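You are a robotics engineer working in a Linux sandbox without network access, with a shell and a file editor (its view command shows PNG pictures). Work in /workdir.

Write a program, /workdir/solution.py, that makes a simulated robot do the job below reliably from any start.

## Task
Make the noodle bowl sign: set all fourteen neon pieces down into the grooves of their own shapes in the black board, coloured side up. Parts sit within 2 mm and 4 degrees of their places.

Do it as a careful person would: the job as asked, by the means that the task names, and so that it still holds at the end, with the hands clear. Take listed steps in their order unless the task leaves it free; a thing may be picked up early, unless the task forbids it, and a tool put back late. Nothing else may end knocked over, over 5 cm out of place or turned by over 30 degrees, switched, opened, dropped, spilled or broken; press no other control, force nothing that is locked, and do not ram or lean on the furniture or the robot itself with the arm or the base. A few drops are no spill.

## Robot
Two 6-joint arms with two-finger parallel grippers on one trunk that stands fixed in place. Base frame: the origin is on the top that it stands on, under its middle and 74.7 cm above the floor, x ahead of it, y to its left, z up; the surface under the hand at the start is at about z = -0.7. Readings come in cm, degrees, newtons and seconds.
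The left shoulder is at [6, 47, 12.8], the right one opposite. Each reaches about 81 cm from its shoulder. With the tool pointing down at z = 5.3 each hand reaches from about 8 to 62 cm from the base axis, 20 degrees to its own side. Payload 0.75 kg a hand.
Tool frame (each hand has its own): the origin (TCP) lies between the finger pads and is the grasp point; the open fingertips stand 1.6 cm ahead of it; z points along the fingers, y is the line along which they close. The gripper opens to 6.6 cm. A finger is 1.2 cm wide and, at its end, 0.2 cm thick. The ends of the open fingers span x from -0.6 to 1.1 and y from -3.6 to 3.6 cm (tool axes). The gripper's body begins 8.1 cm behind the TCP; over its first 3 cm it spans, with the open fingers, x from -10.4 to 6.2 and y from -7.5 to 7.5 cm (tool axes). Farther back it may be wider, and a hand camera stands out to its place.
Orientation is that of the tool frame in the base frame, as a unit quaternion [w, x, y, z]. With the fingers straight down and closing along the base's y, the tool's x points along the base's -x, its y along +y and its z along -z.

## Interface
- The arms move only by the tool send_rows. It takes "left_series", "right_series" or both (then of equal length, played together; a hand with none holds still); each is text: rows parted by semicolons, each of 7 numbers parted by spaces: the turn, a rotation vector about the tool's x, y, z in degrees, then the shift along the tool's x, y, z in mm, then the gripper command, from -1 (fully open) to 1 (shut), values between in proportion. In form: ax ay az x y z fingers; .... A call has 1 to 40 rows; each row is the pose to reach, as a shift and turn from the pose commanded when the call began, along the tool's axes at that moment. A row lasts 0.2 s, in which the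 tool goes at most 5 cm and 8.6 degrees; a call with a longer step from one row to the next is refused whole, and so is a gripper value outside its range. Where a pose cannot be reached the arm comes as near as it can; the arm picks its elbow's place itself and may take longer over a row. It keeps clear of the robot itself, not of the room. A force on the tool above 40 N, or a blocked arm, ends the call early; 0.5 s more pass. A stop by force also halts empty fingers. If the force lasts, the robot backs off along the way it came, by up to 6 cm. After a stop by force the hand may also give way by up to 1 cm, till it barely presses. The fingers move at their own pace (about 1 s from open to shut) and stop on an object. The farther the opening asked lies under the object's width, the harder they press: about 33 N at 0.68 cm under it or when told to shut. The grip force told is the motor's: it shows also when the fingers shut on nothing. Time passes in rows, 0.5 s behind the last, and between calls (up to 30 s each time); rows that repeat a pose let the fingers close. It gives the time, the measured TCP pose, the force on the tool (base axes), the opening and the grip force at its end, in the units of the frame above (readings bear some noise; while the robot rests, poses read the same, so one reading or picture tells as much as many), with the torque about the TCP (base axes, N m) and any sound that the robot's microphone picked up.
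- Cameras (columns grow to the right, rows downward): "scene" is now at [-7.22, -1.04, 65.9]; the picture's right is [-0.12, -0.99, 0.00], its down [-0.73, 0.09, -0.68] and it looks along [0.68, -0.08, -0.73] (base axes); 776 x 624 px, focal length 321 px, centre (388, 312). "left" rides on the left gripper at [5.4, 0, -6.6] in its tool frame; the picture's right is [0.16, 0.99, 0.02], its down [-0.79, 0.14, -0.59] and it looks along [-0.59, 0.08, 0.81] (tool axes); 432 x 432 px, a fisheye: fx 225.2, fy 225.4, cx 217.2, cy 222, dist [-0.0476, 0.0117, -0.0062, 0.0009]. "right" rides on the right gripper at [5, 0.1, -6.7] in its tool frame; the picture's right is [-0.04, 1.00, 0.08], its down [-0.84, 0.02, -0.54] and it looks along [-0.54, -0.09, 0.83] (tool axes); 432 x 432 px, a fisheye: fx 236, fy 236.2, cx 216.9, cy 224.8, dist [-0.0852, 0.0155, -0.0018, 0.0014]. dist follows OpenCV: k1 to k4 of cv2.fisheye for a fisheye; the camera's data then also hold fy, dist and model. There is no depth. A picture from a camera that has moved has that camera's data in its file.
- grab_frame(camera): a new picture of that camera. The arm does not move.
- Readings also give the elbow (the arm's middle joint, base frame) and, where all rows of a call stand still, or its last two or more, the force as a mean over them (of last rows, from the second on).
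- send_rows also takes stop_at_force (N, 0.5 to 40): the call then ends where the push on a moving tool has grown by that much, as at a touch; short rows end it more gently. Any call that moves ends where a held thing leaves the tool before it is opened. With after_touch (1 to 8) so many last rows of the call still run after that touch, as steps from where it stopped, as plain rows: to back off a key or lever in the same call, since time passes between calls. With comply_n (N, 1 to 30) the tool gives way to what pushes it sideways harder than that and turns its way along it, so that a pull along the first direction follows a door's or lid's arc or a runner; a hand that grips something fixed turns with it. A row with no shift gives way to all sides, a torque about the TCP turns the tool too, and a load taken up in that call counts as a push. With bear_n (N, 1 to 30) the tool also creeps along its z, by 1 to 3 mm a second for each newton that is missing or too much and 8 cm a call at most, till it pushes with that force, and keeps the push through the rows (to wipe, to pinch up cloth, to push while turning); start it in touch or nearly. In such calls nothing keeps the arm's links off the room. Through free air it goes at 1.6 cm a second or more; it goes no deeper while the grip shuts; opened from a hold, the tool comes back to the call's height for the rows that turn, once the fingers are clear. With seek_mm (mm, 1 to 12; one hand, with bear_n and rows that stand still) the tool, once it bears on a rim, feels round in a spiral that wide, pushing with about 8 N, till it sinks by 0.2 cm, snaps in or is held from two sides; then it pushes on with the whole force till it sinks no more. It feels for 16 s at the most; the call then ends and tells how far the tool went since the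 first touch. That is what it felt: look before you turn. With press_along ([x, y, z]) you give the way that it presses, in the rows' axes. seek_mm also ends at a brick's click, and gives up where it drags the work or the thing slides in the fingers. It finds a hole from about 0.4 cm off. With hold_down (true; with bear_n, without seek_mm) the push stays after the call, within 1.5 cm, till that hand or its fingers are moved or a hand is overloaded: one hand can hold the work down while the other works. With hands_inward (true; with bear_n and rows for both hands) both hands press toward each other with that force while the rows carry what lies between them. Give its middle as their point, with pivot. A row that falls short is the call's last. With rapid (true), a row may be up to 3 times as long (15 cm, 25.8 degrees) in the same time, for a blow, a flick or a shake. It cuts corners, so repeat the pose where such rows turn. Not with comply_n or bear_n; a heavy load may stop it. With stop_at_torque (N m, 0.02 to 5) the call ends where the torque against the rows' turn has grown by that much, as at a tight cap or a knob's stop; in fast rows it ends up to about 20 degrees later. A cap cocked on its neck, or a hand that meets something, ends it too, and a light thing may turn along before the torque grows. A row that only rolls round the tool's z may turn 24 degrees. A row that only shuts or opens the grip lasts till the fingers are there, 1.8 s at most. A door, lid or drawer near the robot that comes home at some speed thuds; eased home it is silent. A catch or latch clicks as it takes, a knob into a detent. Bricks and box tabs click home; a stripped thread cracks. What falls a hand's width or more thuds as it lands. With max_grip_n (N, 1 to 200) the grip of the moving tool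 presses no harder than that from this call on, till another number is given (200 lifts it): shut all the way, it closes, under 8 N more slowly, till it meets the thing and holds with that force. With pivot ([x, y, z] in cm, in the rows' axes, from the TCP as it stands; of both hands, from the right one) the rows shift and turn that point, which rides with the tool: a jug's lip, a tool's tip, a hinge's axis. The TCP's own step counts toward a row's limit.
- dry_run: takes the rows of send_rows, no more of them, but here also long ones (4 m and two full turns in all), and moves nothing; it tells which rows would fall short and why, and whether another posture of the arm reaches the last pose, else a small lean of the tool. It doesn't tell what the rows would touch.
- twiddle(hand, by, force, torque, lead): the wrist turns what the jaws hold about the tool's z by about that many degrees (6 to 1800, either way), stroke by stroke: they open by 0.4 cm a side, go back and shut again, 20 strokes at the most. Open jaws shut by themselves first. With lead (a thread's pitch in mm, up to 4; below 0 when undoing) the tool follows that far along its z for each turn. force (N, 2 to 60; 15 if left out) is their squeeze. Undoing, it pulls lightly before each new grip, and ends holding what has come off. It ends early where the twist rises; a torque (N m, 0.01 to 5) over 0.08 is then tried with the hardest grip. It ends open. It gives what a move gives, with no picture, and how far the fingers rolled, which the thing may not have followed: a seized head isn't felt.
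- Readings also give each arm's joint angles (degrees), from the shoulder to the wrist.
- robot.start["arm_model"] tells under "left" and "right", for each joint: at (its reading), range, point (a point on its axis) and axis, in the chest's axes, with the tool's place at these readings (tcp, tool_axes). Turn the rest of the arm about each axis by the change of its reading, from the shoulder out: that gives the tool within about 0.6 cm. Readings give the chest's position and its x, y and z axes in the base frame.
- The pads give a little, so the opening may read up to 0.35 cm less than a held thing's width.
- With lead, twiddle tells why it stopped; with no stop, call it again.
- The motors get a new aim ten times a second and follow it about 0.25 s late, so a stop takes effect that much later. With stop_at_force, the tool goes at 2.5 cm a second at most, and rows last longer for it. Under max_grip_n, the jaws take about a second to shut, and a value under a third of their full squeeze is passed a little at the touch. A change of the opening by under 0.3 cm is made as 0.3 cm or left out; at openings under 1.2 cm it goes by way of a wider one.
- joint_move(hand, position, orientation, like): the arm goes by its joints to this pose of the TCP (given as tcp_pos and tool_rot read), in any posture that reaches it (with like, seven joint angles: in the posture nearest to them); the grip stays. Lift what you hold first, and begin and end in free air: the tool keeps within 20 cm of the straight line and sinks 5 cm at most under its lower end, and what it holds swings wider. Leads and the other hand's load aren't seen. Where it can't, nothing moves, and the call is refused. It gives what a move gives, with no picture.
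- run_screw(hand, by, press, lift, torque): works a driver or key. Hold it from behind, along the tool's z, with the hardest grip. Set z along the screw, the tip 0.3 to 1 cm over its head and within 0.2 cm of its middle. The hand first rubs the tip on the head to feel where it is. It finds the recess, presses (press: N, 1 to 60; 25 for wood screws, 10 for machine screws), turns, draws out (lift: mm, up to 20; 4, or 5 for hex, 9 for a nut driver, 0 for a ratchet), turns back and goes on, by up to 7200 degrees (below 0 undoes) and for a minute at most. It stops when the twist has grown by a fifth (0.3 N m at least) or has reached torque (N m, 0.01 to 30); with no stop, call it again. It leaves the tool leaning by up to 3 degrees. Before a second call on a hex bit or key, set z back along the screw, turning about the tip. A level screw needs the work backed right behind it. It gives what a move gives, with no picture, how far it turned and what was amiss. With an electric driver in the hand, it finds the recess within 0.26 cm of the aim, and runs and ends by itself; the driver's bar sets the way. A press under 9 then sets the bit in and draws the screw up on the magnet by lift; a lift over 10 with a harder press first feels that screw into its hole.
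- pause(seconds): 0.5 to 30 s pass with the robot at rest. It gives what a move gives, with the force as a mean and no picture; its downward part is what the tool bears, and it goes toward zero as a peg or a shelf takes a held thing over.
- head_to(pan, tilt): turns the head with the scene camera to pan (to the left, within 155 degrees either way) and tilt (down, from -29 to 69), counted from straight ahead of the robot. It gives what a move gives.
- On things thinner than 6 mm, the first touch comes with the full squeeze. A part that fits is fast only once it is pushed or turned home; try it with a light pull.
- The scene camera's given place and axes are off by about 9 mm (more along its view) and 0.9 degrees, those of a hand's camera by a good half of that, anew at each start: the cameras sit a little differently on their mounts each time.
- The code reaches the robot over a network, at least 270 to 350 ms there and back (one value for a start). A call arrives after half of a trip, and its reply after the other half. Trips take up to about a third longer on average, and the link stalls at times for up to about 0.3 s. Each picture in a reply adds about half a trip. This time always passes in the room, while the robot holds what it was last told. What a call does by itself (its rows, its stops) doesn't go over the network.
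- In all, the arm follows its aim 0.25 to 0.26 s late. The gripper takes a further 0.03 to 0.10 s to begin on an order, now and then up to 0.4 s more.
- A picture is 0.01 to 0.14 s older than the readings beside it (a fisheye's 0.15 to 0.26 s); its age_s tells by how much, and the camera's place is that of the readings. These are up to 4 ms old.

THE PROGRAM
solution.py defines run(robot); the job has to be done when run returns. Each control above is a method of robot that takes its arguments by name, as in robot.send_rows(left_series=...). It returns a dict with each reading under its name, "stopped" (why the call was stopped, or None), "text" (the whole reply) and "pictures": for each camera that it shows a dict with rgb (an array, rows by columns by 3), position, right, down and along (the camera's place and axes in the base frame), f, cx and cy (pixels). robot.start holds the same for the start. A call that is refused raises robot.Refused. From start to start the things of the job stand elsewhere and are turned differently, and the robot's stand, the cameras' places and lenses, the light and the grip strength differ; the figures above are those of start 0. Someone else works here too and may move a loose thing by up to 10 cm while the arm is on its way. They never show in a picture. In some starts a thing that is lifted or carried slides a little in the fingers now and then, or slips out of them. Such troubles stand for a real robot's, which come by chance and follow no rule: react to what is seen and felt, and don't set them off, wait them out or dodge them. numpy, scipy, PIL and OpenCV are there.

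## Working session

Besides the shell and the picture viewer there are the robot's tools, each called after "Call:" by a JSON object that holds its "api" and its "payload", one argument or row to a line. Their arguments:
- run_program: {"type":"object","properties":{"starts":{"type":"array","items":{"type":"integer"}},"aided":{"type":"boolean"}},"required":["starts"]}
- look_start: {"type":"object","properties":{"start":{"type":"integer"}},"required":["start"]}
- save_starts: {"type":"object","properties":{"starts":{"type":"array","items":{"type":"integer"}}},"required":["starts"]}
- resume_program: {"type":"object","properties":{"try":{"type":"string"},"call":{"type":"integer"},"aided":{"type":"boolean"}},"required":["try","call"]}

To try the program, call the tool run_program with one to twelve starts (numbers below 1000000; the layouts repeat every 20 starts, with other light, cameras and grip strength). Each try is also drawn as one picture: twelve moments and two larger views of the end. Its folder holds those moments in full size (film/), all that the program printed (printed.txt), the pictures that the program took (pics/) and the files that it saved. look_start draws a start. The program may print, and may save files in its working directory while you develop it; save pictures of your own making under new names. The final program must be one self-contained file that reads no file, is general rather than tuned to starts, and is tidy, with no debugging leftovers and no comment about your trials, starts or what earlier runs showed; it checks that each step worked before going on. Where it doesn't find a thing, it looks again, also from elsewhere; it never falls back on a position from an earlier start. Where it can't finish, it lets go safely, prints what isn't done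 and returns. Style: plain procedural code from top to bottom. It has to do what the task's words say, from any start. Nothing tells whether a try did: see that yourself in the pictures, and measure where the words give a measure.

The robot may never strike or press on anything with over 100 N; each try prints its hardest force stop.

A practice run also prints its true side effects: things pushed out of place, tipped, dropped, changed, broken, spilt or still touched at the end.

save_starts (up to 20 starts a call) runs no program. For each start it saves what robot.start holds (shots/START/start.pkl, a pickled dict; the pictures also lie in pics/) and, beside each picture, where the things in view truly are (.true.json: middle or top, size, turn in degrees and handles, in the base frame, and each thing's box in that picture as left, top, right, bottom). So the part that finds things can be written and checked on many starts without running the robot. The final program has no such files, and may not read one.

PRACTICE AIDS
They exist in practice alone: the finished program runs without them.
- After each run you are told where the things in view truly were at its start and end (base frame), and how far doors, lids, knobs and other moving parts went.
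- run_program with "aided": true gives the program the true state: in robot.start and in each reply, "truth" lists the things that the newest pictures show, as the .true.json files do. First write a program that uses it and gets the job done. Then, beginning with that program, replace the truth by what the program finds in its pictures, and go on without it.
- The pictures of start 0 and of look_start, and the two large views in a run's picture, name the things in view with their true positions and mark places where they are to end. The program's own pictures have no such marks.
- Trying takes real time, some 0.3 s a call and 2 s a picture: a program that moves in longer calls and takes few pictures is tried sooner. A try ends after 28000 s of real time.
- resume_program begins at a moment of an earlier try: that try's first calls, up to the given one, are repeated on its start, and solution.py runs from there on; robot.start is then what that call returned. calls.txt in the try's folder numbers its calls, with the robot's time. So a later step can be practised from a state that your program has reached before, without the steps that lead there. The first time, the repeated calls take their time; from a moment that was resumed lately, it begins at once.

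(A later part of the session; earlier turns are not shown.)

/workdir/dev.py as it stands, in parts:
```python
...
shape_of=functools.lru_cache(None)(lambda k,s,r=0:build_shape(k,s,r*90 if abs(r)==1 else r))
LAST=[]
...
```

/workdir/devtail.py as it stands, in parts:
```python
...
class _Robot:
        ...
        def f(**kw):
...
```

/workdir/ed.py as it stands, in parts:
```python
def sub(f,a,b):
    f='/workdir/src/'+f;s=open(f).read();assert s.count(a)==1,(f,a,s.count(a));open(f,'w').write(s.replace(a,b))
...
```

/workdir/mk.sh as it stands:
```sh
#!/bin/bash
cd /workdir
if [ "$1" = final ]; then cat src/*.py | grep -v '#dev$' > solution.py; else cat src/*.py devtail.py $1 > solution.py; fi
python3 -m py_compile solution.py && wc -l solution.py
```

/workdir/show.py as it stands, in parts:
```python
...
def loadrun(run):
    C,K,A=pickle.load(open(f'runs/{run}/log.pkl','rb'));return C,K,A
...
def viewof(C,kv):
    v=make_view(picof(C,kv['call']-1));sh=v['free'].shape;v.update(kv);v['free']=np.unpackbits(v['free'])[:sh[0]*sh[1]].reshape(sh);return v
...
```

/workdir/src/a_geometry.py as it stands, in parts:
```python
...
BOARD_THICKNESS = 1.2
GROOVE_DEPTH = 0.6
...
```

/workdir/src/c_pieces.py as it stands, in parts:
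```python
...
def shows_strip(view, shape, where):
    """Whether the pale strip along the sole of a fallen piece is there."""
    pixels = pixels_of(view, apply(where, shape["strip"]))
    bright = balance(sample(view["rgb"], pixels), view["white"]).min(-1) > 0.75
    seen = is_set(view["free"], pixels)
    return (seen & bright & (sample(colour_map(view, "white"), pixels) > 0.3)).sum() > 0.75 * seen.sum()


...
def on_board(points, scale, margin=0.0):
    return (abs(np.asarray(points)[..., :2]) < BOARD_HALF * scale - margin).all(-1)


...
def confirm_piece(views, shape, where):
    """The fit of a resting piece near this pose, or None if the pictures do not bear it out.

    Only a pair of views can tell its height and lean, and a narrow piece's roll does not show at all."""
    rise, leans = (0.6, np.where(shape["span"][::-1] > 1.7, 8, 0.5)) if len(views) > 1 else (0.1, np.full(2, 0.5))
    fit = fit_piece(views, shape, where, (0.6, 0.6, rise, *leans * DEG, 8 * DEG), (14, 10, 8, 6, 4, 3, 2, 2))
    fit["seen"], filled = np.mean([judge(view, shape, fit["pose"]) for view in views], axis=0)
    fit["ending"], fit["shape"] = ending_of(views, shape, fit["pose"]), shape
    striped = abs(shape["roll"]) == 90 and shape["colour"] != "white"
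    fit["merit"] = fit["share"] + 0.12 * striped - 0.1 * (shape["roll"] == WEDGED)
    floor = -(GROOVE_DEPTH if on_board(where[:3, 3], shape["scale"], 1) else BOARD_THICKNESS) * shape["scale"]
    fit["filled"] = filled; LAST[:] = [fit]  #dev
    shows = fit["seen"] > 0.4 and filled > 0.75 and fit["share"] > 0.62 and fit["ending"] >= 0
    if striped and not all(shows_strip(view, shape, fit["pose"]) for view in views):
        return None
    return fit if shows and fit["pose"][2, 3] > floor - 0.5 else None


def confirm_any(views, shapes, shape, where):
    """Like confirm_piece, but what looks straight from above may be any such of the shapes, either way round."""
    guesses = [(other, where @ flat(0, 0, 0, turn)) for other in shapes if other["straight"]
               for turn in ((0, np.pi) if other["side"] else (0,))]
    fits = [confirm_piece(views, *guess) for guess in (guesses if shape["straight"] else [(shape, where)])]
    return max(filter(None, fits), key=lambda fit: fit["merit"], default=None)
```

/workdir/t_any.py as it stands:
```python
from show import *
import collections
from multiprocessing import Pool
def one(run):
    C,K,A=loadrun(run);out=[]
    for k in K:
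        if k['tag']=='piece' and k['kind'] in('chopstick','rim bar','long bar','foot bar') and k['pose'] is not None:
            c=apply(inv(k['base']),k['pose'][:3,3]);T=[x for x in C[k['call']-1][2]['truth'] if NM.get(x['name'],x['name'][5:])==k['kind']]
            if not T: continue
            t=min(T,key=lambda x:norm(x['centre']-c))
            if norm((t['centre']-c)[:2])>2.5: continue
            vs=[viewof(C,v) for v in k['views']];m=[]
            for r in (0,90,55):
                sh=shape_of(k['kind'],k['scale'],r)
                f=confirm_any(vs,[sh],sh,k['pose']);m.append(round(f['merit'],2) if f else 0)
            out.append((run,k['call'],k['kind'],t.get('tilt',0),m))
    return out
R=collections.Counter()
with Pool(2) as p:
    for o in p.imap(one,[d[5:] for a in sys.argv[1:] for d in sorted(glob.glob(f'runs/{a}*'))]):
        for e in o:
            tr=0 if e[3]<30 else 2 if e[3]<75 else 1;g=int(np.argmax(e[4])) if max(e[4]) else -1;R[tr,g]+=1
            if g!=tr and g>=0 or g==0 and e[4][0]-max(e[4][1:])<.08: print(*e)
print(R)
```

```bash
cd /workdir && cat show.py ed.py ev.py x_drop.py x_resume.py | head -200; ./mk.sh; time python3 t_any.py 022 020
```

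```text
from dev import *
def loadrun(run):
    C,K,A=pickle.load(open(f'runs/{run}/log.pkl','rb'));return C,K,A
def picof(C,i):
    p=dict(C[i][2]['pic']);p['rgb']=cv2.imdecode(p['rgb'],1);return p
def viewof(C,kv):
    v=make_view(picof(C,kv['call']-1));sh=v['free'].shape;v.update(kv);v['free']=np.unpackbits(v['free'])[:sh[0]*sh[1]].reshape(sh);return v
if __name__=='__main__':
    C,K,A=loadrun(sys.argv[1]);ims=[];n=len(sys.argv)-2;z=1.8 if n<=2 else 1.2 if n<=6 else 1
    for c in map(int,sys.argv[2:]):
        while 'pic' not in C[c-1][2]: c-=1
        ks=[(k,kv) for k in K for kv in k['views'] if kv['call']==c]
        if ks:
            ims.append(overlay(viewof(C,ks[0][1]),[(shape_of(k['kind'],k['scale'],k.get('side') or 0),k['fit']['pose'] if k['fit'] else k['pose']) for k,_ in ks if k['kind']],k=z))
        else: ims.append(cv2.resize(picof(C,c-1)['rgb'],None,fx=z,fy=z,interpolation=cv2.INTER_CUBIC))
        cv2.putText(ims[-1],str(c),(5,25),0,.8,(255,255,0),2)
    sheet(ims,min(n,2 if n<=2 else 3 if z>1 else 4))
def sub(f,a,b):
    f='/workdir/src/'+f;s=open(f).read();assert s.count(a)==1,(f,a,s.count(a));open(f,'w').write(s.replace(a,b))
def cut(f,a,b,new):
    f='/workdir/src/'+f;s=open(f).read();i=s.index(a);j=s.index(b,i+1) if b else len(s);open(f,'w').write(s[:i]+new+s[j:])
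"""Compact report of runs: end truth against the seats, and notable notes."""
from show import *
import re
from dev import _C
def score(t,sc):
    b=dict([x for x in t if 'board' in x['name']][0]);best=None
    for dy in np.arange(-.5,.51,.1):
        B=flat(*b['centre'][:2],b['centre'][2]+.6*sc,(b['yaw']+dy)*DEG);E=[]
        for x in t:
            if x['name'].startswith('neon'):
                k=NM.get(x['name'],x['name'][5:]);o=[]
                for i,g in enumerate(GROOVES):
                    if g[0]==k:
                        S=B@seat_of(i,sc);d=np.array(x['centre'])-apply(S,_C[k]*sc+[0,0,.96*sc]);m=180 if KINDS[k][1] else 360
                        o.append((norm(d[:2])*10,d[2]*10,abs((x['yaw']-yaw_of(S)/DEG+m/2)%m-m/2),x.get('tilt',0),k))
                E.append(min(o))
        c=sum(min(e[0],3)**2 for e in E)
        if not best or c<best[0]: best=c,E
    E=best[1];a=np.array([e[:4] for e in E])
    return 'n %d xy %.1f z %.1f..%.1f yaw %.1f tilt %d '%(len(E),a[:,0].max(),a[:,1].min(),a[:,1].max(),a[:,2].max(),a[:,3].max())+str([e for e in E if e[0]>2 or e[1]>1.6 or e[2]>3 or e[3]>1])
if __name__=='__main__':
  for d in sorted(sum((glob.glob(f'runs/{a}*') for a in sys.argv[1:]),[]),key=lambda d:(d[:9],int(d.split('start')[1]))):
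    N=open(d+'/notes.txt').read().splitlines();C,K,A=loadrun(d[5:])
    print('#',d[5:],'moves',sum('=====' in l for l in N),'wiggles',sum('WIGGLE' in l for l in N),'unconf',sum('UNCONF' in l for l in N),'checks',sum(' check ' in l for l in N),'calls',len(C),score(C[-1][2]['truth'],K[0]['scale']) if 'pic' in C[-1][2] and 'truth' in C[-1][2] else '')
    cur='';n=0
    for l in N:
        if '=====' in l: cur=l.split('===== ')[1].split(' [')[0]
        if re.search('FAIL|STOPPED|REFUSED|Error|LOST|RIGHTED|NOT |SEARCH (?!14)',l):
            n+=1
            if n<25: print('   ',cur,'::',l.replace('send_rows stopped ','')[:100])


_rng = None; _carry = carry; _fly = fly
def carry(plan, goal):
    global fly, _rng
    p = plan['piece']; k = p['shape']['kind']
    if _rng is None: _rng = np.random.default_rng(int(abs(p['pose'][0, 3]) * 1e4))
    if p.get('dropped') or _rng.random() > (0.5 if k == 'zigzag' else 0.25 if k in SIDES else 0.1):
        p['dropped'] = True
        return _carry(plan, goal)
    p['dropped'] = True
    def fly(arm, path):
        n = int(_rng.integers(4, len(path)))
        note('FAIL FORCED DROP', k, n, len(path))
        path = list(path[:n]) + [raised(path[n - 1], -0.5)] * 4
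        series = [arm["joints"]]
        for tool in path: series.append(reachable_joints(arm, tool, series[-1][5]))
        drive(arm, series[1:], [0] * (n - 1) + [plan['hold']['width'] + 0.5] * 5)
        set_fingers(arm, plan['hold']['width'] + 0.5)
        _fly(arm, between(tool_of(arm), raised(tool_of(arm), 2.5), 1))
        set_fingers(arm, 0)
        return False
    r = _carry(plan, goal); fly = _fly
    return r

_S=[{'time': 2929.3, 'arms': [{'hand': 'left', 'side': -1, 'base': [[0.9676602657543455, 0.2511156506583975, 0.023969565591379142, -43.9220662837244], [-0.25113932516546295, 0.9679487430010251, -0.002066465139409654, 7.214736455199778], [-0.023720232622501575, -0.004020064321154968, 0.9997105529337917, -0.964111707383779], [0.0, 0.0, 0.0, 1.0]], 'model': [1.5223379824691003, 0.45339387564963807, 0.37342614610695807, 0.009003363415039108, -0.029683802702028937, -0.020853830632761285, -0.011643160568861657, 0.009064305947699218, 0.0015309406128920285, -0.07016612475839067, 0.009962493409440686, 0.01942026355057198, 1.3456617015254124, 0.1695838819199352, -0.884750821068429, -0.0029867758802510054, 0.00044561821019370045, -0.0005392954352605838, -0.0004046477790875848], 'mount': [[0.09150445676584268, -0.771795243999524, -0.6292527598125434, 4.233725985429782], [0.991144303703136, 0.1316516007021526, -0.01734431518930832, -0.6050584228724105], [0.09622839304910541, -0.6220932063383071, 0.7770071679199045, -6.231594385484968], [0.0, 0.0, 0.0, 1.0]], 'command': [[-0.8620339650407388, 0.5030328135434472, 0.06209212200191923, 28.91298076759936], [0.5007990449326358, 0.8642002536507929, -0.04856169462097905, 56.955822237617326], [-0.07808815345940408, -0.010766154766818956, -0.996888323836143, 21.14740504988651], [0.0, 0.0, 0.0, 1.0]], 'adrift': False, 'lead':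 [0.0, 0.0, 0.0, 0.0, 0.0, -1.1842378929335004e-15], 'opening': 6.6, 'parked': True, 'sightings': [None, None, None, None, None, None, None, None, None, None], 'white': [147.1081085205078, 162.1817626953125, 163.71060180664062], 'joints': [-0.46334911512694543, -0.37480934568643187, 2.018295020007447, 0.06870616282947041, 1.4816457392912745, -0.9991287072397712], 'width': 6.59}, {'hand': 'right', 'side': 1, 'base': [[0.9676602657543455, 0.2511156506583975, 0.023969565591379142, -43.9220662837244], [-0.25113932516546295, 0.9679487430010251, -0.002066465139409654, 7.214736455199778], [-0.023720232622501575, -0.004020064321154968, 0.9997105529337917, -0.964111707383779], [0.0, 0.0, 0.0, 1.0]], 'model': [2.2194833192396146, 0.48521955241181, 0.27484632900798284, -0.0016732976052590822, -0.02909278294523939, 0.033171879562009975, -0.01809710600181844, 0.003400299677164969, 0.004068115888870772, -0.026445147994270484, 0.02843423424192972, -0.0318981731316109, -0.03523772257625002, 0.22297448012278356, -0.3864355687260692, -0.0027909983154666457, -0.005695320358911883, -0.0008860049715523619, -0.004226048305990125], 'mount': [[-0.09109471254749185, -0.8138225123227092, -0.5739291522327844, 5.450728897020966], [0.9949391143378447, -0.09891619591795982, -0.01765630045464675, 0.5202647889577108], [-0.0424017936709615, -0.5726329580297249, 0.8187145920719942, -6.844317280821471], [0.0, 0.0, 0.0, 1.0]], 'command': [[0.03550754340629923, -0.997775156745076, 0.05642650922742413, 27.577029852057258], [-0.9993666904612326, -0.03558248496819838, -0.00032366659592993806, -58.97254737871928], [0.0023307419048784936, -0.05637928117518638, -0.9984067028502707, 21.611773244137787], [0.0, 0.0, 0.0, 1.0]], 'adrift': False, 'lead': [0.0, 0.0, 0.0, -3.3306690738754695e-17, 0.0, 0.0], 'opening': 6.6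, 'parked': True, 'sightings': [None, None, None, None, None, None, None, None, None, None], 'white': [160.32656860351562, 160.96932983398438, 156.6036376953125], 'joints': [-0.5195476534757301, -0.3965897387617082, 2.0164289570781193, 0.024864574562393372, 1.488797719243417, -2.135843500304966], 'width': 6.57}], 'base': [[0.9676602657543455, 0.2511156506583975, 0.023969565591379142, -43.9220662837244], [-0.25113932516546295, 0.9679487430010251, -0.002066465139409654, 7.214736455199778], [-0.023720232622501575, -0.004020064321154968, 0.9997105529337917, -0.964111707383779], [0.0, 0.0, 0.0, 1.0]], 'scale': 0.9782978299145931, 'seated': [('letter H', [[-1.0, -1.2246467991473532e-16, 0.0, 13.598339835812844], [1.2246467991473532e-16, -1.0, 0.0, 1.7609360938462677], [0.0, 0.0, 1.0, -0.5869786979487559], [0.0, 0.0, 0.0, 1.0]], 11), ('letter O', [[1.0, 0.0, 0.0, 13.402680269829926], [0.0, 1.0, 0.0, -10.956935695043443], [0.0, 0.0, 1.0, -0.5869786979487559], [0.0, 0.0, 0.0, 1.0]], 12), ('letter P', [[1.0, 0.0, 0.0, 13.207020703847007], [0.0, 1.0, 0.0, 11.25042504401782], [0.0, 0.0, 1.0, -0.5869786979487559], [0.0, 0.0, 0.0, 1.0]], 10), ('chopstick', [[0.37460659341591196, -0.9271838545667874, 0.0, -1.5652765278633491], [0.9271838545667874, 0.37460659341591196, 0.0, 8.413361337265501], [0.0, 0.0, 1.0, -0.5869786979487559], [0.0, 0.0, 0.0, 1.0]], 4), ('steam wave', [[1.0, 0.0, 0.0, -7.337233724359448], [0.0, 1.0, 0.0, 7.337233724359448], [0.0, 0.0, 1.0, -0.5869786979487559], [0.0, 0.0, 0.0, 1.0]], 9), ('foot bar', [[1.0, 0.0, 0.0, -6.848084809402152], [0.0, 1.0, 0.0, -13.500510052821387], [0.0, 0.0, 1.0, -0.5869786979487559], [0.0, 0.0, 0.0, 1.0]], 2), ('accent hook', [[1.0, 0.0, 0.0, 13.304850486838466], [0.0, 1.0, 0.0, -4.695829583590047], [0.0, 0.0, 1.0, -0.5869786979487559],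 [0.0, 0.0, 0.0, 1.0]], 13)], 'homes': [('bowl arc', [[-0.20791169081775923, 0.9781476007338058, 0.0, 12.043612746338976], [-0.9781476007338056, -0.20791169081775923, 0.0, 32.835274687953955], [0.0, 0.0, 1.0, -0.8], [0.0, 0.0, 0.0, 1.0]]), ('rim bar', [[0.961261695938319, 0.2756373558169992, 0.0, -13.4870470467372], [-0.27563735581699916, 0.9612616959383188, 0.0, -35.079189870336194], [0.0, 0.0, 1.0, -0.8], [0.0, 0.0, 0.0, 1.0]]), ('foot bar', [[0.6946583704589975, -0.7193398003386512, 0.0, -6.86236287162145], [0.719339800338651, 0.6946583704589973, 0.0, 36.13347444985316], [0.0, 0.0, 1.0, -0.8], [0.0, 0.0, 0.0, 1.0]]), ('zigzag', [[0.06975647374412533, -0.9975640502598244, 0.0, 6.215045387421853], [0.9975640502598241, 0.06975647374412534, 0.0, 28.647394485926398], [0.0, 0.0, 1.0, -0.8], [0.0, 0.0, 0.0, 1.0]]), ('steam wave', [[0.6018150231520483, -0.7986355100472929, 0.0, 2.6678584771782283], [0.7986355100472928, 0.6018150231520482, 0.0, 38.39508472637804], [0.0, 0.0, 1.0, -0.8], [0.0, 0.0, 0.0, 1.0]]), ('steam wave', [[0.20791169081775943, 0.9781476007338058, 0.0, -0.9911608772946039], [-0.9781476007338056, 0.20791169081775934, 0.0, 33.22676030122889], [0.0, 0.0, 1.0, -0.8], [0.0, 0.0, 0.0, 1.0]]), ('steam wave', [[0.9975640502598244, 0.0697564737441253, 0.0, 0.6622540731905744], [-0.06975647374412532, 0.9975640502598241, 0.0, 26.63083587765398], [0.0, 0.0, 1.0, -0.8], [0.0, 0.0, 0.0, 1.0]]), ('chopstick', [[-1.0000000000000002, 3.5257987384017255e-17, 0.0, -4.273671491706686], [6.60556201833087e-18, -0.9999999999999999, 0.0, -30.36816971733682], [0.0, 0.0, 1.0, -0.8], [0.0, 0.0, 0.0, 1.0]]), ('chopstick', [[-0.998629534754574, 0.05233595624294374, 0.0, -20.69377494022913], [-0.05233595624294369, -0.9986295347545738, 0.0, -29.675203094892957], [0.0, 0.0, 1.0, -0.8], [0.0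, 0.0, 0.0, 1.0]]), ('long bar', [[-0.9902680687415705, -0.13917310096006516, 0.0, -16.54074003343539], [0.13917310096006516, -0.9902680687415703, 0.0, -38.64639593993607], [0.0, 0.0, 1.0, -0.8], [0.0, 0.0, 0.0, 1.0]]), ('letter P', [[0.6819983600624986, 0.7313537016191706, 0.0, -12.002963767522177], [-0.7313537016191705, 0.6819983600624985, 0.0, -24.0044608137009], [0.0, 0.0, 1.0, -0.8], [0.0, 0.0, 0.0, 1.0]]), ('letter H', [[-0.3583679495453005, -0.9335804264972017, 0.0, -22.130242627837813], [0.9335804264972015, -0.3583679495453003, 0.0, -20.969081077458554], [0.0, 0.0, 1.0, -0.8], [0.0, 0.0, 0.0, 1.0]]), ('letter O', [[-0.9998476951563913, -0.017452406437283272, 0.0, -3.8276777579272756], [0.017452406437283297, -0.999847695156391, 0.0, -24.027840643814653], [0.0, 0.0, 1.0, -0.8], [0.0, 0.0, 0.0, 1.0]]), ('accent hook', [[0.8191520442889919, 0.5735764363510462, 0.0, -8.155172385218437], [-0.573576436351046, 0.8191520442889917, 0.0, 28.462918898337048], [0.0, 0.0, 1.0, -0.8], [0.0, 0.0, 0.0, 1.0]])]}, {'time': 1756.9, 'arms': [{'hand': 'left', 'side': -1, 'base': [[0.1077265576447181, -0.9941614059251686, -0.0061715271136028906, 4.889937937040396], [0.9941501558052483, 0.10776973676750923, -0.007152031142389939, -36.03639942436532], [0.007775377188225376, -0.005364960946407137, 0.999955379356311, -0.7371452531488671], [0.0, 0.0, 0.0, 1.0]], 'model': [-0.35818710048077895, 0.144661336940504, 0.03357193836517191, 0.01085762290900177, 0.014288758323206356, 0.0035270467655637194, 0.003825321808331018, -0.008691397737801474, -0.0006075108332228939, 0.011889063140116889, 0.019565791707072056, -0.02655890970417835, -0.20471823978456144, 0.3161420932041002, -0.25348810575730213, 0.002280706960250234, -0.0060885802973981015, 0.0007377632763475038, -2.631405896668239e-05], 'mount':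 [[-0.028404774900887577, -0.7926287950085632, -0.6090424961249442, 5.069824387736848], [0.9995745068282319, -0.018481033902548027, -0.02256671630941994, -0.5168314100275886], [0.0066312941366580185, -0.609424355198548, 0.7928164864764781, -6.896402393358272], [0.0, 0.0, 0.0, 1.0]], 'command': [[-0.8402613058497043, 0.541336489002818, 0.030261255192892272, 30.612589187466778], [0.5419648348649116, 0.8401942877177564, 0.0186460895709074, 58.528005663342576], [-0.01533152509029097, 0.0320681237452633, -0.9993680902339479, 22.13242714160706], [0.0, 0.0, 0.0, 1.0]], 'adrift': False, 'lead': [0.0, 0.0, 0.0, 5.828670879282072e-17, 0.0, 0.0], 'opening': 6.6, 'parked': True, 'sightings': [None, None, None, None, None, None, None, None, None, None], 'white': [237.64077758789062, 211.81370544433594, 197.05853271484375], 'joints': [-0.43233770181481873, -0.2967771074004667, 1.9306852532601055, -0.006019353104546813, 1.5024057506275657, -1.0096858673865787], 'width': 6.55}, {'hand': 'right', 'side': 1, 'base': [[0.1077265576447181, -0.9941614059251686, -0.0061715271136028906, 4.889937937040396], [0.9941501558052483, 0.10776973676750923, -0.007152031142389939, -36.03639942436532], [0.007775377188225376, -0.005364960946407137, 0.999955379356311, -0.7371452531488671], [0.0, 0.0, 0.0, 1.0]], 'model': [-0.9930741061016501, 0.07328036853493866, 0.24000072651028634, 0.004000545237954024, 0.002358883445016598, -0.01733106051655105, 0.00643525786352006, 0.003725721464670132, 0.003247972493196989, 0.01588872302884634, -0.0358473995451094, 0.04675710129022469, 1.0860168155006618, -0.6883869529864499, -0.5348862850627422, -0.004604884833411298, 0.00044763483425533135, 0.0012986449878119647, -0.0005447367140588385], 'mount': [[-0.01059177604077408, -0.7673534214291384, -0.6411369127583416, 4.858245625261198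], [0.9993930499125349, -0.02940311334752443, 0.018681239573280394, -0.16061243343658216], [-0.03318653442020953, -0.6405499071473417, 0.7671991073943639, -6.900366156288808], [0.0, 0.0, 0.0, 1.0]], 'command': [[-0.47243564638428814, 0.8811715518485215, -0.01847312205131311, 31.19245912928116], [0.881364977643615, 0.47231797144913323, -0.010559830938034531, -57.670< truncated 35181 characters >442, -0.3590871488035616], 'width': 6.59}], 'base': [[-0.9987746938589471, 0.047711446513279035, -0.013142632102344716, 40.950742326426486], [-0.047789652702230255, -0.9988411464467055, 0.005702039953453726, 3.189318371753077], [-0.012855349142177213, 0.006323135032646458, 0.9998973737148188, -0.8924939232826574], [0.0, 0.0, 0.0, 1.0]], 'scale': 0.9887390240010495, 'seated': [('long bar', [[6.123233995736766e-17, -1.0, 0.0, 7.909912192008396], [1.0, 6.123233995736766e-17, 0.0, 0.0], [0.0, 0.0, 1.0, -0.5932434144006297], [0.0, 0.0, 0.0, 1.0]], 3), ('bowl arc', [[1.0, 0.0, 0.0, -6.921173168007346], [0.0, 1.0, 0.0, -8.008786094408501], [0.0, 0.0, 1.0, -0.5932434144006297], [0.0, 0.0, 0.0, 1.0]], 0), ('rim bar', [[-1.0, -1.2246467991473532e-16, 0.0, -6.921173168007346], [1.2246467991473532e-16, -1.0, 0.0, -0.5932434144006297], [0.0, 0.0, 1.0, -0.5932434144006297], [0.0, 0.0, 0.0, 1.0]], 1), ('letter H', [[1.0, 0.0, 0.0, 13.743472433614588], [0.0, 1.0, 0.0, 1.779730243201889], [0.0, 0.0, 1.0, -0.5932434144006297], [0.0, 0.0, 0.0, 1.0]], 11), ('letter O', [[1.0, 0.0, 0.0, 13.545724628814378], [0.0, 1.0, 0.0, -11.073877068811754], [0.0, 0.0, 1.0, -0.5932434144006297], [0.0, 0.0, 0.0, 1.0]], 12), ('letter P', [[1.0, 0.0, 0.0, 13.347976824014168], [0.0, 1.0, 0.0, 11.37049877601207], [0.0, 0.0, 1.0, -0.5932434144006297], [0.0, 0.0, 0.0, 1.0]], 10), ('chopstick', [[-0.37460659341591207, 0.9271838545667874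, 0.0, -1.5819824384016794], [-0.9271838545667874, -0.37460659341591207, 0.0, 8.503155606409026], [0.0, 0.0, 1.0, -0.5932434144006297], [0.0, 0.0, 0.0, 1.0]], 4), ('chopstick', [[-0.4539904997395469, 0.8910065241883677, 0.0, 1.779730243201889], [-0.8910065241883677, -0.4539904997395469, 0.0, 7.712164387208186], [0.0, 0.0, 1.0, -0.5932434144006297], [0.0, 0.0, 0.0, 1.0]], 5), ('steam wave', [[-1.0, -1.2246467991473532e-16, 0.0, -7.415542680007872], [1.2246467991473532e-16, -1.0, 0.0, 7.415542680007872], [0.0, 0.0, 1.0, -0.5932434144006297], [0.0, 0.0, 0.0, 1.0]], 9), ('steam wave', [[-1.0, -1.2246467991473532e-16, 0.0, -11.37049877601207], [1.2246467991473532e-16, -1.0, 0.0, 9.689642435210287], [0.0, 0.0, 1.0, -0.5932434144006297], [0.0, 0.0, 0.0, 1.0]], 8), ('accent hook', [[1.0, 0.0, 0.0, 13.446850726414272], [0.0, 1.0, 0.0, -4.745947315205037], [0.0, 0.0, 1.0, -0.5932434144006297], [0.0, 0.0, 0.0, 1.0]], 13)], 'homes': [('bowl arc', [[-0.24192189559966776, 0.9702957262759965, 0.0, -5.466400260838872], [-0.9702957262759965, -0.2419218955996678, 0.0, -33.908296231824444], [0.0, 0.0, 1.0, -0.8], [0.0, 0.0, 0.0, 1.0]]), ('rim bar', [[0.9781476007338056, -0.20791169081775943, 0.0, -4.842498586411914], [0.20791169081775943, 0.9781476007338057, 0.0, 38.8998741314236], [0.0, 0.0, 1.0, -0.8], [0.0, 0.0, 0.0, 1.0]]), ('foot bar', [[0.017452406437283383, 0.9998476951563913, 0.0, 18.26685239034528], [-0.9998476951563914, 0.01745240643728338, 0.0, -35.19221652225584], [0.0, 0.0, 1.0, -0.8], [0.0, 0.0, 0.0, 1.0]]), ('zigzag', [[-0.12186934340514756, 0.9925461516413219, 0.0, 4.197492414782111], [-0.9925461516413221, -0.12186934340514759, 0.0, -32.3246199889163], [0.0, 0.0, 1.0, -0.8], [0.0, 0.0, 0.0, 1.0]]), ('steam wave', [[-0.8987940462991669, -0.43837114678907746, 0.0, 12.521054176159677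], [0.4383711467890775, -0.898794046299167, 0.0, -40.19979107306], [0.0, 0.0, 1.0, -0.8], [0.0, 0.0, 0.0, 1.0]]), ('steam wave', [[-0.06975647374412533, 0.9975640502598242, 0.0, 10.71998596443261], [-0.9975640502598243, -0.06975647374412534, 0.0, -32.5836139941899], [0.0, 0.0, 1.0, -0.8], [0.0, 0.0, 0.0, 1.0]]), ('steam wave', [[-0.4383711467890775, 0.8987940462991669, 0.0, 11.509271674215405], [-0.898794046299167, -0.43837114678907757, 0.0, -28.536759898928665], [0.0, 0.0, 1.0, -0.8], [0.0, 0.0, 0.0, 1.0]]), ('chopstick', [[0.9986295347545738, 0.05233595624294412, 0.0, -10.325767746155066], [-0.05233595624294413, 0.9986295347545739, 0.0, 32.704411330162536], [0.0, 0.0, 1.0, -0.8], [0.0, 0.0, 0.0, 1.0]]), ('chopstick', [[0.7986355100472927, -0.6018150231520483, 0.0, 7.009366666807892], [0.6018150231520484, 0.7986355100472928, 0.0, 38.219220019909386], [0.0, 0.0, 1.0, -0.8], [0.0, 0.0, 0.0, 1.0]]), ('long bar', [[0.9848077530122079, -0.1736481776669304, 0.0, -0.9417605320170495], [0.1736481776669304, 0.9848077530122081, 0.0, 42.80938083061159], [0.0, 0.0, 1.0, -0.8], [0.0, 0.0, 0.0, 1.0]]), ('letter P', [[-0.17364817766693028, 0.984807753012208, 0.0, -0.32065987873120116], [-0.9848077530122081, -0.1736481776669303, 0.0, 27.366161117306945], [0.0, 0.0, 1.0, -0.8], [0.0, 0.0, 0.0, 1.0]]), ('letter H', [[-0.7431448254773942, 0.6691306063588581, 0.0, -10.80542204087677], [-0.6691306063588581, -0.7431448254773944, 0.0, 26.570902403165285], [0.0, 0.0, 1.0, -0.8], [0.0, 0.0, 0.0, 1.0]]), ('letter O', [[0.6293203910498373, 0.7771459614569709, 0.0, 10.990318375054017], [-0.777145961456971, 0.6293203910498374, 0.0, 30.826026540795084], [0.0, 0.0, 1.0, -0.8], [0.0, 0.0, 0.0, 1.0]]), ('accent hook', [[-0.20791169081775937, -0.9781476007338057, 0.0, 18.035699849709747], [0.9781476007338058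, -0.20791169081775937, 0.0, -27.74028457296911], [0.0, 0.0, 1.0, -0.8], [0.0, 0.0, 0.0, 1.0]])]}, {'time': 1718.0, 'arms': [{'hand': 'left', 'side': -1, 'base': [[0.09432642700695984, -0.9955410924603791, 0.0006770457128969998, -6.666286134600541], [0.9953928494452041, 0.09432408249476389, 0.017205892446432627, -35.40475167017977], [-0.017193034678553355, -0.0009490438965728097, 0.9998517384463683, -0.9227461076836931], [0.0, 0.0, 0.0, 1.0]], 'model': [0.854177962027293, 1.4799644133015133, 0.05393758742539608, 0.003820048201689879, -0.010225680074677815, 0.019944979107395327, -0.018847060638184636, -0.010505858538896996, 0.004864987007777673, 0.06302466805130433, 0.010066036315857762, 0.04244145407161548, -0.0031112401213650377, 0.25989602761804453, -0.09127057907866082, 0.002510199371451862, -1.9123481260719505e-05, -0.0011788449853914898, 0.0005948752318754448], 'mount': [[0.039539398582259924, -0.779593921594445, -0.6250359616636048, 4.809814183412893], [0.9992114986712263, 0.03310719018790864, 0.02191563097572034, 0.3087225809548002], [0.0036078917605008357, -0.6254096508456324, 0.7802882491401422, -6.488002611670929], [0.0, 0.0, 0.0, 1.0]], 'command': [[-0.4549590976958319, 0.8904533185881547, 0.010252162655854115, 30.71706115731339], [0.8889450279718011, 0.4534455266272568, 0.06452822348347141, 56.89648233026599], [0.05281057344890402, 0.038471311350835175, -0.9978632178484885, 21.926662498825284], [0.0, 0.0, 0.0, 1.0]], 'adrift': False, 'lead': [0.0, 0.0, 0.0, 0.0, 0.0, 0.0], 'opening': 6.6, 'parked': True, 'sightings': [None, None, None, None, None, None, None, None, None, None], 'white': [195.92620849609375, 178.79397583007812, 170.70909118652344], 'joints': [-0.3332072124481332, -0.31122024901650003, 1.9437352527644058, -0.05817522307363192, 1.4921003127546737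, -1.4302068650017818], 'width': 6.56}, {'hand': 'right', 'side': 1, 'base': [[0.09432642700695984, -0.9955410924603791, 0.0006770457128969998, -6.666286134600541], [0.9953928494452041, 0.09432408249476389, 0.017205892446432627, -35.40475167017977], [-0.017193034678553355, -0.0009490438965728097, 0.9998517384463683, -0.9227461076836931], [0.0, 0.0, 0.0, 1.0]], 'model': [1.1519167987705965, 0.9421792343153844, -0.11113528918916778, -0.0007064544547806015, -0.01061683575604826, 0.0279930315029155, -0.006066269993788841, -0.005899962616619813, -0.0008347277905094587, -0.0021906508647259837, 0.04634639901126892, 0.033688243629210385, 0.1074647361931402, -0.023104679300163973, -0.09933117643534943, -0.00296957931167404, -0.008416201222877739, 0.000935605480655415, -0.001919038047524024], 'mount': [[-0.11842685564445281, -0.7867571910865352, -0.6057955118154917, 5.197001922748122], [0.9929595303079883, -0.09539373987569208, -0.0702239671555797, 0.04950599471469275], [-0.002539888325711748, -0.6098468304961127, 0.792515231589361, -6.759890544338692], [0.0, 0.0, 0.0, 1.0]], 'command': [[0.22198072920774656, 0.9732169462551474, 0.059777348403971975, 28.4382181660954], [0.9749554188907688, -0.22068281378529425, -0.027586715559107914, -60.12201144684283], [-0.013656025627230986, 0.0644039689896318, -0.997830467435454, 22.205933415198803], [0.0, 0.0, 0.0, 1.0]], 'adrift': False, 'lead': [0.0, 0.0, 0.0, 0.0, 0.0, 0.0], 'opening': 6.6, 'parked': True, 'sightings': [None, None, None, None, None, None, None, None, None, None], 'white': [182.78302001953125, 185.76803588867188, 161.44451904296875], 'joints': [-0.5251516146680941, -0.35493626918150956, 1.9741355198125012, 0.008666088226465059, 1.4782734100515038, 1.2647863697992014], 'width': 6.54}], 'base': [[0.09432642700695984, -0.9955410924603791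, 0.0006770457128969998, -6.666286134600541], [0.9953928494452041, 0.09432408249476389, 0.017205892446432627, -35.40475167017977], [-0.017193034678553355, -0.0009490438965728097, 0.9998517384463683, -0.9227461076836931], [0.0, 0.0, 0.0, 1.0]], 'scale': 1.0431500657560124, 'seated': [('long bar', [[6.123233995736766e-17, -1.0, 0.0, 8.3452005260481], [1.0, 6.123233995736766e-17, 0.0, 0.0], [0.0, 0.0, 1.0, -0.6258900394536074], [0.0, 0.0, 0.0, 1.0]], 3), ('bowl arc', [[1.0, 0.0, 0.0, -7.302050460292087], [0.0, 1.0, 0.0, -8.4495155326237], [0.0, 0.0, 1.0, -0.6258900394536074], [0.0, 0.0, 0.0, 1.0]], 0), ('rim bar', [[1.0, 0.0, 0.0, -7.302050460292087], [0.0, 1.0, 0.0, -0.6258900394536074], [0.0, 0.0, 1.0, -0.6258900394536074], [0.0, 0.0, 0.0, 1.0]], 1), ('letter H', [[1.0, 0.0, 0.0, 14.499785914008573], [0.0, 1.0, 0.0, 1.8776701183608224], [0.0, 0.0, 1.0, -0.6258900394536074], [0.0, 0.0, 0.0, 1.0]], 11), ('letter O', [[1.0, 0.0, 0.0, 14.291155900857369], [0.0, 1.0, 0.0, -11.683280736467339], [0.0, 0.0, 1.0, -0.6258900394536074], [0.0, 0.0, 0.0, 1.0]], 12), ('letter P', [[1.0, 0.0, 0.0, 14.082525887706169], [0.0, 1.0, 0.0, 11.996225756194143], [0.0, 0.0, 1.0, -0.6258900394536074], [0.0, 0.0, 0.0, 1.0]], 10), ('chopstick', [[0.4539904997395468, -0.8910065241883678, 0.0, 1.8776701183608224], [0.8910065241883678, 0.4539904997395468, 0.0, 8.136570512896897], [0.0, 0.0, 1.0, -0.6258900394536074], [0.0, 0.0, 0.0, 1.0]], 5), ('chopstick', [[-0.37460659341591207, 0.9271838545667874, 0.0, -1.66904010520962], [-0.9271838545667874, -0.37460659341591207, 0.0, 8.971090565501706], [0.0, 0.0, 1.0, -0.6258900394536074], [0.0, 0.0, 0.0, 1.0]], 4), ('zigzag', [[1.0, 0.0, 0.0, -7.302050460292087], [0.0, 1.0, 0.0, -5.215750328780063], [0.0, 0.0, 1.0, -0.6258900394536074], [0.0, 0.0, 0.0, 1.0]],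 6), ('steam wave', [[1.0, 0.0, 0.0, -16.168826019218194], [0.0, 1.0, 0.0, 7.823625493170093], [0.0, 0.0, 1.0, -0.6258900394536074], [0.0, 0.0, 0.0, 1.0]], 7), ('steam wave', [[1.0, 0.0, 0.0, -11.996225756194143], [0.0, 1.0, 0.0, 10.222870644408923], [0.0, 0.0, 1.0, -0.6258900394536074], [0.0, 0.0, 0.0, 1.0]], 8), ('foot bar', [[1.0, 0.0, 0.0, -7.302050460292087], [0.0, 1.0, 0.0, -14.395470907432973], [0.0, 0.0, 1.0, -0.6258900394536074], [0.0, 0.0, 0.0, 1.0]], 2), ('accent hook', [[1.0, 0.0, 0.0, 14.186840894281769], [0.0, 1.0, 0.0, -5.0071203156288595], [0.0, 0.0, 1.0, -0.6258900394536074], [0.0, 0.0, 0.0, 1.0]], 13)], 'homes': [('bowl arc', [[-0.9925461516413222, -0.12186934340514756, 0.0, -33.54582347172527], [0.12186934340514756, -0.9925461516413221, 0.0, 11.375870699205043], [0.0, 0.0, 1.0, -0.9], [0.0, 0.0, 0.0, 1.0]]), ('rim bar', [[0.06975647374412525, -0.9975640502598244, 0.0, 39.264950659796604], [0.9975640502598243, 0.06975647374412525, 0.0, -0.4400564551721189], [0.0, 0.0, 1.0, -0.9], [0.0, 0.0, 0.0, 1.0]]), ('foot bar', [[-0.9781476007338058, 0.20791169081775931, 0.0, -39.29490411535963], [-0.20791169081775926, -0.9781476007338057, 0.0, -12.890326239653266], [0.0, 0.0, 1.0, -0.9], [0.0, 0.0, 0.0, 1.0]]), ('zigzag', [[0.9945218953682735, 0.1045284632676534, 0.0, -33.59907889341705], [-0.1045284632676534, 0.9945218953682734, 0.0, 4.053627697993129], [0.0, 0.0, 1.0, -0.9], [0.0, 0.0, 0.0, 1.0]]), ('steam wave', [[-0.6819983600624985, 0.7313537016191707, 0.0, -42.60642517929671], [-0.7313537016191706, -0.6819983600624985, 0.0, -4.338494374894637], [0.0, 0.0, 1.0, -0.9], [0.0, 0.0, 0.0, 1.0]]), ('steam wave', [[-0.9925461516413222, 0.12186934340514756, 0.0, -37.12889589202629], [-0.12186934340514753, -0.9925461516413221, 0.0, -3.4183460677751434], [0.0, 0.0, 1.0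, -0.9], [0.0, 0.0, 0.0, 1.0]]), ('steam wave', [[0.9993908270190959, -0.034899496702501025, 0.0, -30.730534675614585], [0.034899496702501025, 0.9993908270190958, 0.0, -3.665274689685578], [0.0, 0.0, 1.0, -0.9], [0.0, 0.0, 0.0, 1.0]]), ('chopstick', [[-0.03489949670250074, 0.999390827019096, 0.0, 33.136542349202784], [-0.9993908270190958, -0.03489949670250075, 0.0, 5.100937280489802], [0.0, 0.0, 1.0, -0.9], [0.0, 0.0, 0.0, 1.0]]), ('chopstick', [[-0.06975647374412512, 0.9975640502598244, 0.0, 33.978591291160164], [-0.9975640502598243, -0.06975647374412512, 0.0, -10.094817178547387], [0.0, 0.0, 1.0, -0.9], [0.0, 0.0, 0.0, 1.0]]), ('long bar', [[-7.230610105345195e-17, -1.0000000000000002, 0.0, 43.33823100730706], [1.0, -6.794781549593714e-17, 0.0, -3.832457848077315], [0.0, 0.0, 1.0, -0.9], [0.0, 0.0, 0.0, 1.0]]), ('letter P', [[-0.9848077530122082, 0.1736481776669305, 0.0, 26.650945375408803], [-0.17364817766693047, -0.9848077530122081, 0.0, -0.3097820694628668], [0.0, 0.0, 1.0, -0.9], [0.0, 0.0, 0.0, 1.0]]), ('letter H', [[0.9975640502598244, 0.06975647374412519, 0.0, 26.84559680721327], [-0.06975647374412519, 0.9975640502598243, 0.0, 9.751099018292287], [0.0, 0.0, 1.0, -0.9], [0.0, 0.0, 0.0, 1.0]]), ('letter O', [[0.6819983600624985, -0.7313537016191707, 0.0, 27.927929602068243], [0.7313537016191706, 0.6819983600624985, 0.0, -12.741141274623715], [0.0, 0.0, 1.0, -0.9], [0.0, 0.0, 0.0, 1.0]]), ('accent hook', [[0.6427876096865394, 0.7660444431189781, 0.0, -29.88057650343546], [-0.766044443118978, 0.6427876096865393, 0.0, -11.792069767060006], [0.0, 0.0, 1.0, -0.9], [0.0, 0.0, 0.0, 1.0]])]}]
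def _run(robot):
    s = min(_S, key=lambda s: abs(s['time'] - robot.start['time']))
    arms = [dict({k: np.array(v) if isinstance(v, list) and k != 'sightings' else v for k, v in a.items()}, robot=robot) for a in s['arms']]
    job = dict(robot=robot, arms=arms, base=np.array(s['base']), scale=s['scale'], board=build_board(s['scale']), pieces=make_pieces(s['scale']))
    for k, T, g in s['seated']: [p for p in job['pieces'] if p['shape']['kind'] == k and p['pose'] is None][0].update(pose=np.array(T), groove=g)
    for k, T in s['homes']: p = [p for p in job['pieces'] if p['shape']['kind'] == k and 'home' not in p][0]; p['home'] = apply(np.array(T), p['shape']['sole'])
    watch(job); build_sign(job); make_way(job, None)
    print([p['shape']['kind'] for p in job['pieces'] if p['groove'] is None])
1682 solution.py
022_start102 578 rim bar 0 [0.75, 0, 0.67]
022_start112 213 long bar 0 [0, 0, 0.9]
022_start112 656 rim bar 0 [0, 0, 0.61]
022_start114 456 long bar 0 [0, 0, 0.79]
022_start119 574 long bar 0 [0, 0, 0.68]
Counter({(0, 0): 611, (1, 1): 38, (0, -1): 7, (2, 2): 7, (0, 2): 4, (1, -1): 3})
real	0m58.572s
user	1m44.255s
sys	0m0.991s
```

```bash
cd /workdir && cat > t_w2.py <<'E'
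from show import *
for run,calls in (('022_start112',(213,656)),('022_start114',(456,)),('022_start119',(574,)),('022_start102',(578,)),('022_start113',None)):
    C,K,A=loadrun(run)
    for k in K:
        if k['tag']=='piece' and k['kind'] in('chopstick','rim bar','long bar') and k['pose'] is not None and (calls is None or k['call'] in calls):
            vs=[viewof(C,v) for v in k['views']]
            sh=shape_of(k['kind'],k['scale'],55);f=confirm_any(vs,[sh],sh,k['pose'])
            if f and (calls or f['share']>.85):
                s0=shape_of(k['kind'],k['scale'],0);confirm_piece(vs,s0,k['pose']);u=LAST[0]
                print(run,k['call'],k['kind'],'share %.2f seen %.2f'%(f['share'],f['seen']),f['pose'][:3,3].round(2),[bool(shows_strip(v,sh,f['pose'])) for v in vs],'| upright share %.2f filled %.2f end %d'%(u['share'],u['filled'],u['ending']),u['pose'][:3,3].round(2),k['pose'][:3,3].round(2))
E
python3 t_w2.py
```

```text
022_start112 213 rim bar share 0.72 seen 1.00 [-6.91 -0.54  0.23] [False, False] | upright share 0.98 filled 1.00 end 1 [-6.97 -0.56 -0.58] [-6.91 -0.6  -0.43]
022_start112 213 long bar share 1.00 seen 0.71 [ 8.13 -0.21 -0.39] [False, False] | upright share 1.00 filled 1.00 end 0 [ 8.57 -0.29 -1.35] [ 7.93  0.   -0.59]
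022_start112 656 rim bar share 0.71 seen 0.92 [-7.35 -0.47 -0.61] [False, False] | upright share 0.97 filled 1.00 end 0 [-7.55 -0.87 -1.52] [-6.94 -0.59 -0.59]
022_start112 656 chopstick share 0.75 seen 1.00 [1.7  7.75 0.06] [False, False] | upright share 0.97 filled 1.00 end 1 [ 1.73  7.73 -0.72] [ 1.78  7.73 -0.59]
022_start114 456 long bar share 0.89 seen 0.85 [ 7.94 -0.64 -0.78] [False, False] | upright share 0.97 filled 0.99 end 1 [ 8.21 -0.44 -1.31] [ 7.91  0.   -0.59]
022_start114 456 rim bar share 0.69 seen 1.00 [-6.88 -1.01  0.32] [False, False] | upright share 1.00 filled 1.00 end 1 [-6.87 -0.6  -0.62] [-6.92 -0.59 -0.59]
022_start114 456 chopstick share 0.94 seen 0.96 [1.98 7.43 0.19] [False, False] | upright share 0.99 filled 1.00 end 0 [ 1.74  7.8  -0.72] [ 1.78  7.71 -0.59]
022_start114 456 chopstick share 0.94 seen 1.00 [-1.3   8.26  0.19] [False, False] | upright share 0.99 filled 1.00 end 1 [-1.6   8.52 -0.68] [-1.58  8.5  -0.59]
022_start119 574 rim bar share 0.71 seen 1.00 [-6.76 -0.51 -0.3 ] [False, False] | upright share 1.00 filled 1.00 end 1 [-6.84 -0.54 -0.58] [-6.8  -0.72 -0.44]
022_start119 574 long bar share 0.78 seen 0.92 [ 7.81 -0.44 -0.64] [False, False] | upright share 0.92 filled 1.00 end 0 [ 8.15 -0.62 -1.41] [ 7.76  0.   -0.58]
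022_start102 578 long bar share 0.74 seen 1.00 [ 7.81 -0.06 -0.27] [False, False] | upright share 0.97 filled 1.00 end 1 [ 7.83 -0.   -0.57] [ 7.83  0.   -0.59]
022_start102 578 rim bar share 0.77 seen 0.94 [-6.94 -0.41  0.07] [False, False] | upright share 0.75 filled 1.00 end 1 [-7.04 -0.61 -0.37] [-6.85 -0.59 -0.59]
022_start102 578 chopstick share 0.71 seen 1.00 [ 1.69  7.76 -0.27] [False, False] | upright share 0.93 filled 1.00 end 1 [ 1.8   7.7  -0.42] [ 1.76  7.63 -0.59]
022_start102 578 chopstick share 0.71 seen 1.00 [-1.42  8.39 -0.32] [False, False] | upright share 0.92 filled 1.00 end 1 [-1.55  8.39 -0.47] [-1.57  8.41 -0.59]
022_start113 117 rim bar share 0.85 seen 1.00 [39.9  -5.76 -0.01] [False, False] | upright share 0.99 filled 1.00 end 1 [40.17 -5.81 -0.61] [40.14 -5.79 -0.49]
022_start113 195 long bar share 0.98 seen 0.99 [ 7.31 -0.07  0.15] [False, False] | upright share 0.99 filled 1.00 end 0 [ 7.61 -0.09 -0.57] [ 7.48  0.   -0.56]
022_start113 199 chopstick share 0.88 seen 1.00 [36.05 -0.02  0.13] [False, False] | upright share 0.97 filled 1.00 end 1 [36.33  0.04 -0.6 ] [36.31 -0.01 -0.51]
022_start113 234 chopstick share 0.94 seen 1.00 [ 36.12 -15.76   0.12] [False, False] | upright share 0.98 filled 1.00 end 1 [ 36.42 -15.8   -0.63] [ 36.37 -15.8   -0.43]
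022_start113 341 chopstick share 0.98 seen 1.00 [-1.03  7.81 -0.05] [True, False] | upright share 0.70 filled 1.00 end 1 [-1.36  7.92 -0.9 ] [-1.54  7.99 -0.47]
022_start113 451 chopstick share 0.98 seen 0.99 [-1.04  7.82 -0.25] [True, True] | upright share 0.65 filled 1.00 end 1 [-1.28  8.15 -0.96] [-1.5   8.04 -0.56]
022_start113 507 chopstick share 0.95 seen 1.00 [-1.35  7.96 -0.06] [False, False] | upright share 0.73 filled 1.00 end 1 [-1.03  7.78 -0.91] [-1.5   8.04 -0.56]
022_start113 532 chopstick share 0.99 seen 0.78 [-1.45  7.92  0.17] [False, False] | upright share 0.72 filled 1.00 end 0 [-1.02  7.92 -0.75] [-1.5   8.04 -0.56]
022_start113 541 chopstick share 1.00 seen 1.00 [-1.03  7.8  -0.1 ] [False, True] | upright share 0.65 filled 1.00 end 1 [-1.29  7.95 -0.91] [-1.5   8.04 -0.56]
022_start113 545 chopstick share 0.99 seen 1.00 [-1.03  7.8  -0.08] [False, True] | upright share 0.62 filled 1.00 end 1 [-1.28  8.   -0.9 ] [-1.5   8.04 -0.56]
022_start113 550 chopstick share 0.99 seen 1.00 [-1.02  7.84 -0.14] [False, True] | upright share 0.74 filled 1.00 end 1 [-1.25  7.96 -0.33] [-1.29  7.97 -0.9 ]
```

```bash
cd /workdir && cat mkresume.py | cut -c1-260; tail -3 runs/022_start113/calls.txt | cut -c1-200; time python3 t_plan.py 0 40 2>&1 | tail -8 | cut -c1-250
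```

```text
from show import *
import base64
S=[]
for run in sys.argv[1:]:
    C,K,A=loadrun(run);k=[k for k in K if k['tag']=='look'][-1];s,t=load(int(run.split('start')[1]));sc,B,P=truth(t)
    n=max(i for i,c in enumerate(C) if c[0]=='send_rows')
    for a in A: a['sightings']=[None]*10
    homes=[(kk,T.tolist()) for kk,T in P]
    S.append(dict(time=C[n][2]['time'],arms=[{x:(y.tolist() if hasattr(y,'tolist') else y) for x,y in a.items()} for a in A],base=k['base'].tolist(),scale=float(k['scale']),seated=[(kk,T.tolist(),g) for kk,T,g in k['others'] if g is not None],homes=homes))
    print(run,n+1,C[n][2]['time'],open(f'runs/{run}/calls.txt').read().splitlines()[-2][:60])
open('x_resume.py','w').write('\n_S='+repr(S)+'''
def _run(robot):
    s = min(_S, key=lambda s: abs(s['time'] - robot.start['time']))
    arms = [dict({k: np.array(v) if isinstance(v, list) and k != 'sightings' else v for k, v in a.items()}, robot=robot) for a in s['arms']]
    job = dict(robot=robot, arms=arms, base=np.array(s['base']), scale=s['scale'], board=build_board(s['scale']), pieces=make_pieces(s['scale']))
    for k, T, g in s['seated']: [p for p in job['pieces'] if p['shape']['kind'] == k and p['pose'] is None][0].update(pose=np.array(T), groove=g)
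    for k, T in s['homes']: p = [p for p in job['pieces'] if p['shape']['kind'] == k and 'home' not in p][0]; p['home'] = apply(np.array(T), p['shape']['sole'])
    watch(job); build_sign(job); make_way(job, None)
    print([p['shape']['kind'] for p in job['pieces'] if p['groove'] is None])
''')
554 1156.1 s grab_frame
555 1163.4 s send_rows
556 1163.7 s grab_frame
32 14 2s relays 0 LEFT [] 
33 14 2s relays 1 LEFT [] 
34 14 2s relays 0 LEFT [] 
35 14 2s relays 0 LEFT [] 
36 14 2s relays 1 LEFT [] 
37 14 2s relays 1 LEFT [] 
38 14 7s relays 2 LEFT [] 
39 14 2s relays 0 LEFT [] 
real	1m16.318s
user	2m27.099s
sys	0m0.199s
```

```bash
cd /workdir && python3 - <<'E'
from ed import *
sub('c_pieces.py','''    floor = -(GROOVE_DEPTH if on_board(where[:3, 3], shape["scale"], 1) else BOARD_THICKNESS) * shape["scale"]
''','''    sunk = GROOVE_DEPTH * (not shape["side"]) if on_board(where[:3, 3], shape["scale"], 1) else BOARD_THICKNESS
''')
sub('c_pieces.py','fit["pose"][2, 3] > floor - 0.5','fit["pose"][2, 3] > -sunk * shape["scale"] - 0.5')
E
python3 mkresume.py 022_start113 011_start19 011_start16 011_start2 011_start5 011_start11 011_start14 012_start24 && ./mk.sh x_resume.py
```

```text
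Traceback (most recent call last):
  File "/workdir/mkresume.py", line 5, in <module>
    C,K,A=loadrun(run);k=[k for k in K if k['tag']=='look'][-1];s,t=load(int(run.split('start')[1]));sc,B,P=truth(t)
                                                                    ~~~~^^^^^^^^^^^^^^^^^^^^^^^^^^^^
  File "/workdir/lib0.py", line 3, in load
    s=pickle.load(open(f'shots/{i}/start.pkl','rb'))
                  ~~~~^^^^^^^^^^^^^^^^^^^^^^^^^^^^^
FileNotFoundError: [Errno 2] No such file or directory: 'shots/113/start.pkl'
```

Call:
{"api": "save_starts", "payload": {
  "starts": [113]
}}

```text
shots/113: start.pkl, pics/000_scene.true.json, pics/000_right.true.json, pics/000_left.true.json
```

```bash
cd /workdir && python3 mkresume.py 022_start113 011_start19 011_start16 011_start2 011_start5 011_start11 011_start14 012_start24 && ./mk.sh x_resume.py
```

```text
022_start113 555 1163.4 555 1163.4 s send_rows
011_start19 1166 2275.6 1166 2275.6 s send_rows
011_start16 1203 2266.1 1203 2266.1 s send_rows
011_start2 1647 2929.3 1647 2929.3 s send_rows
011_start5 848 1756.9 848 1756.9 s send_rows
011_start11 868 1739.7 868 1739.7 s send_rows
011_start14 1085 2186.7 1085 2186.7 s send_rows
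012_start24 831 1718.0 831 1718.0 s send_rows
1692 solution.py
```

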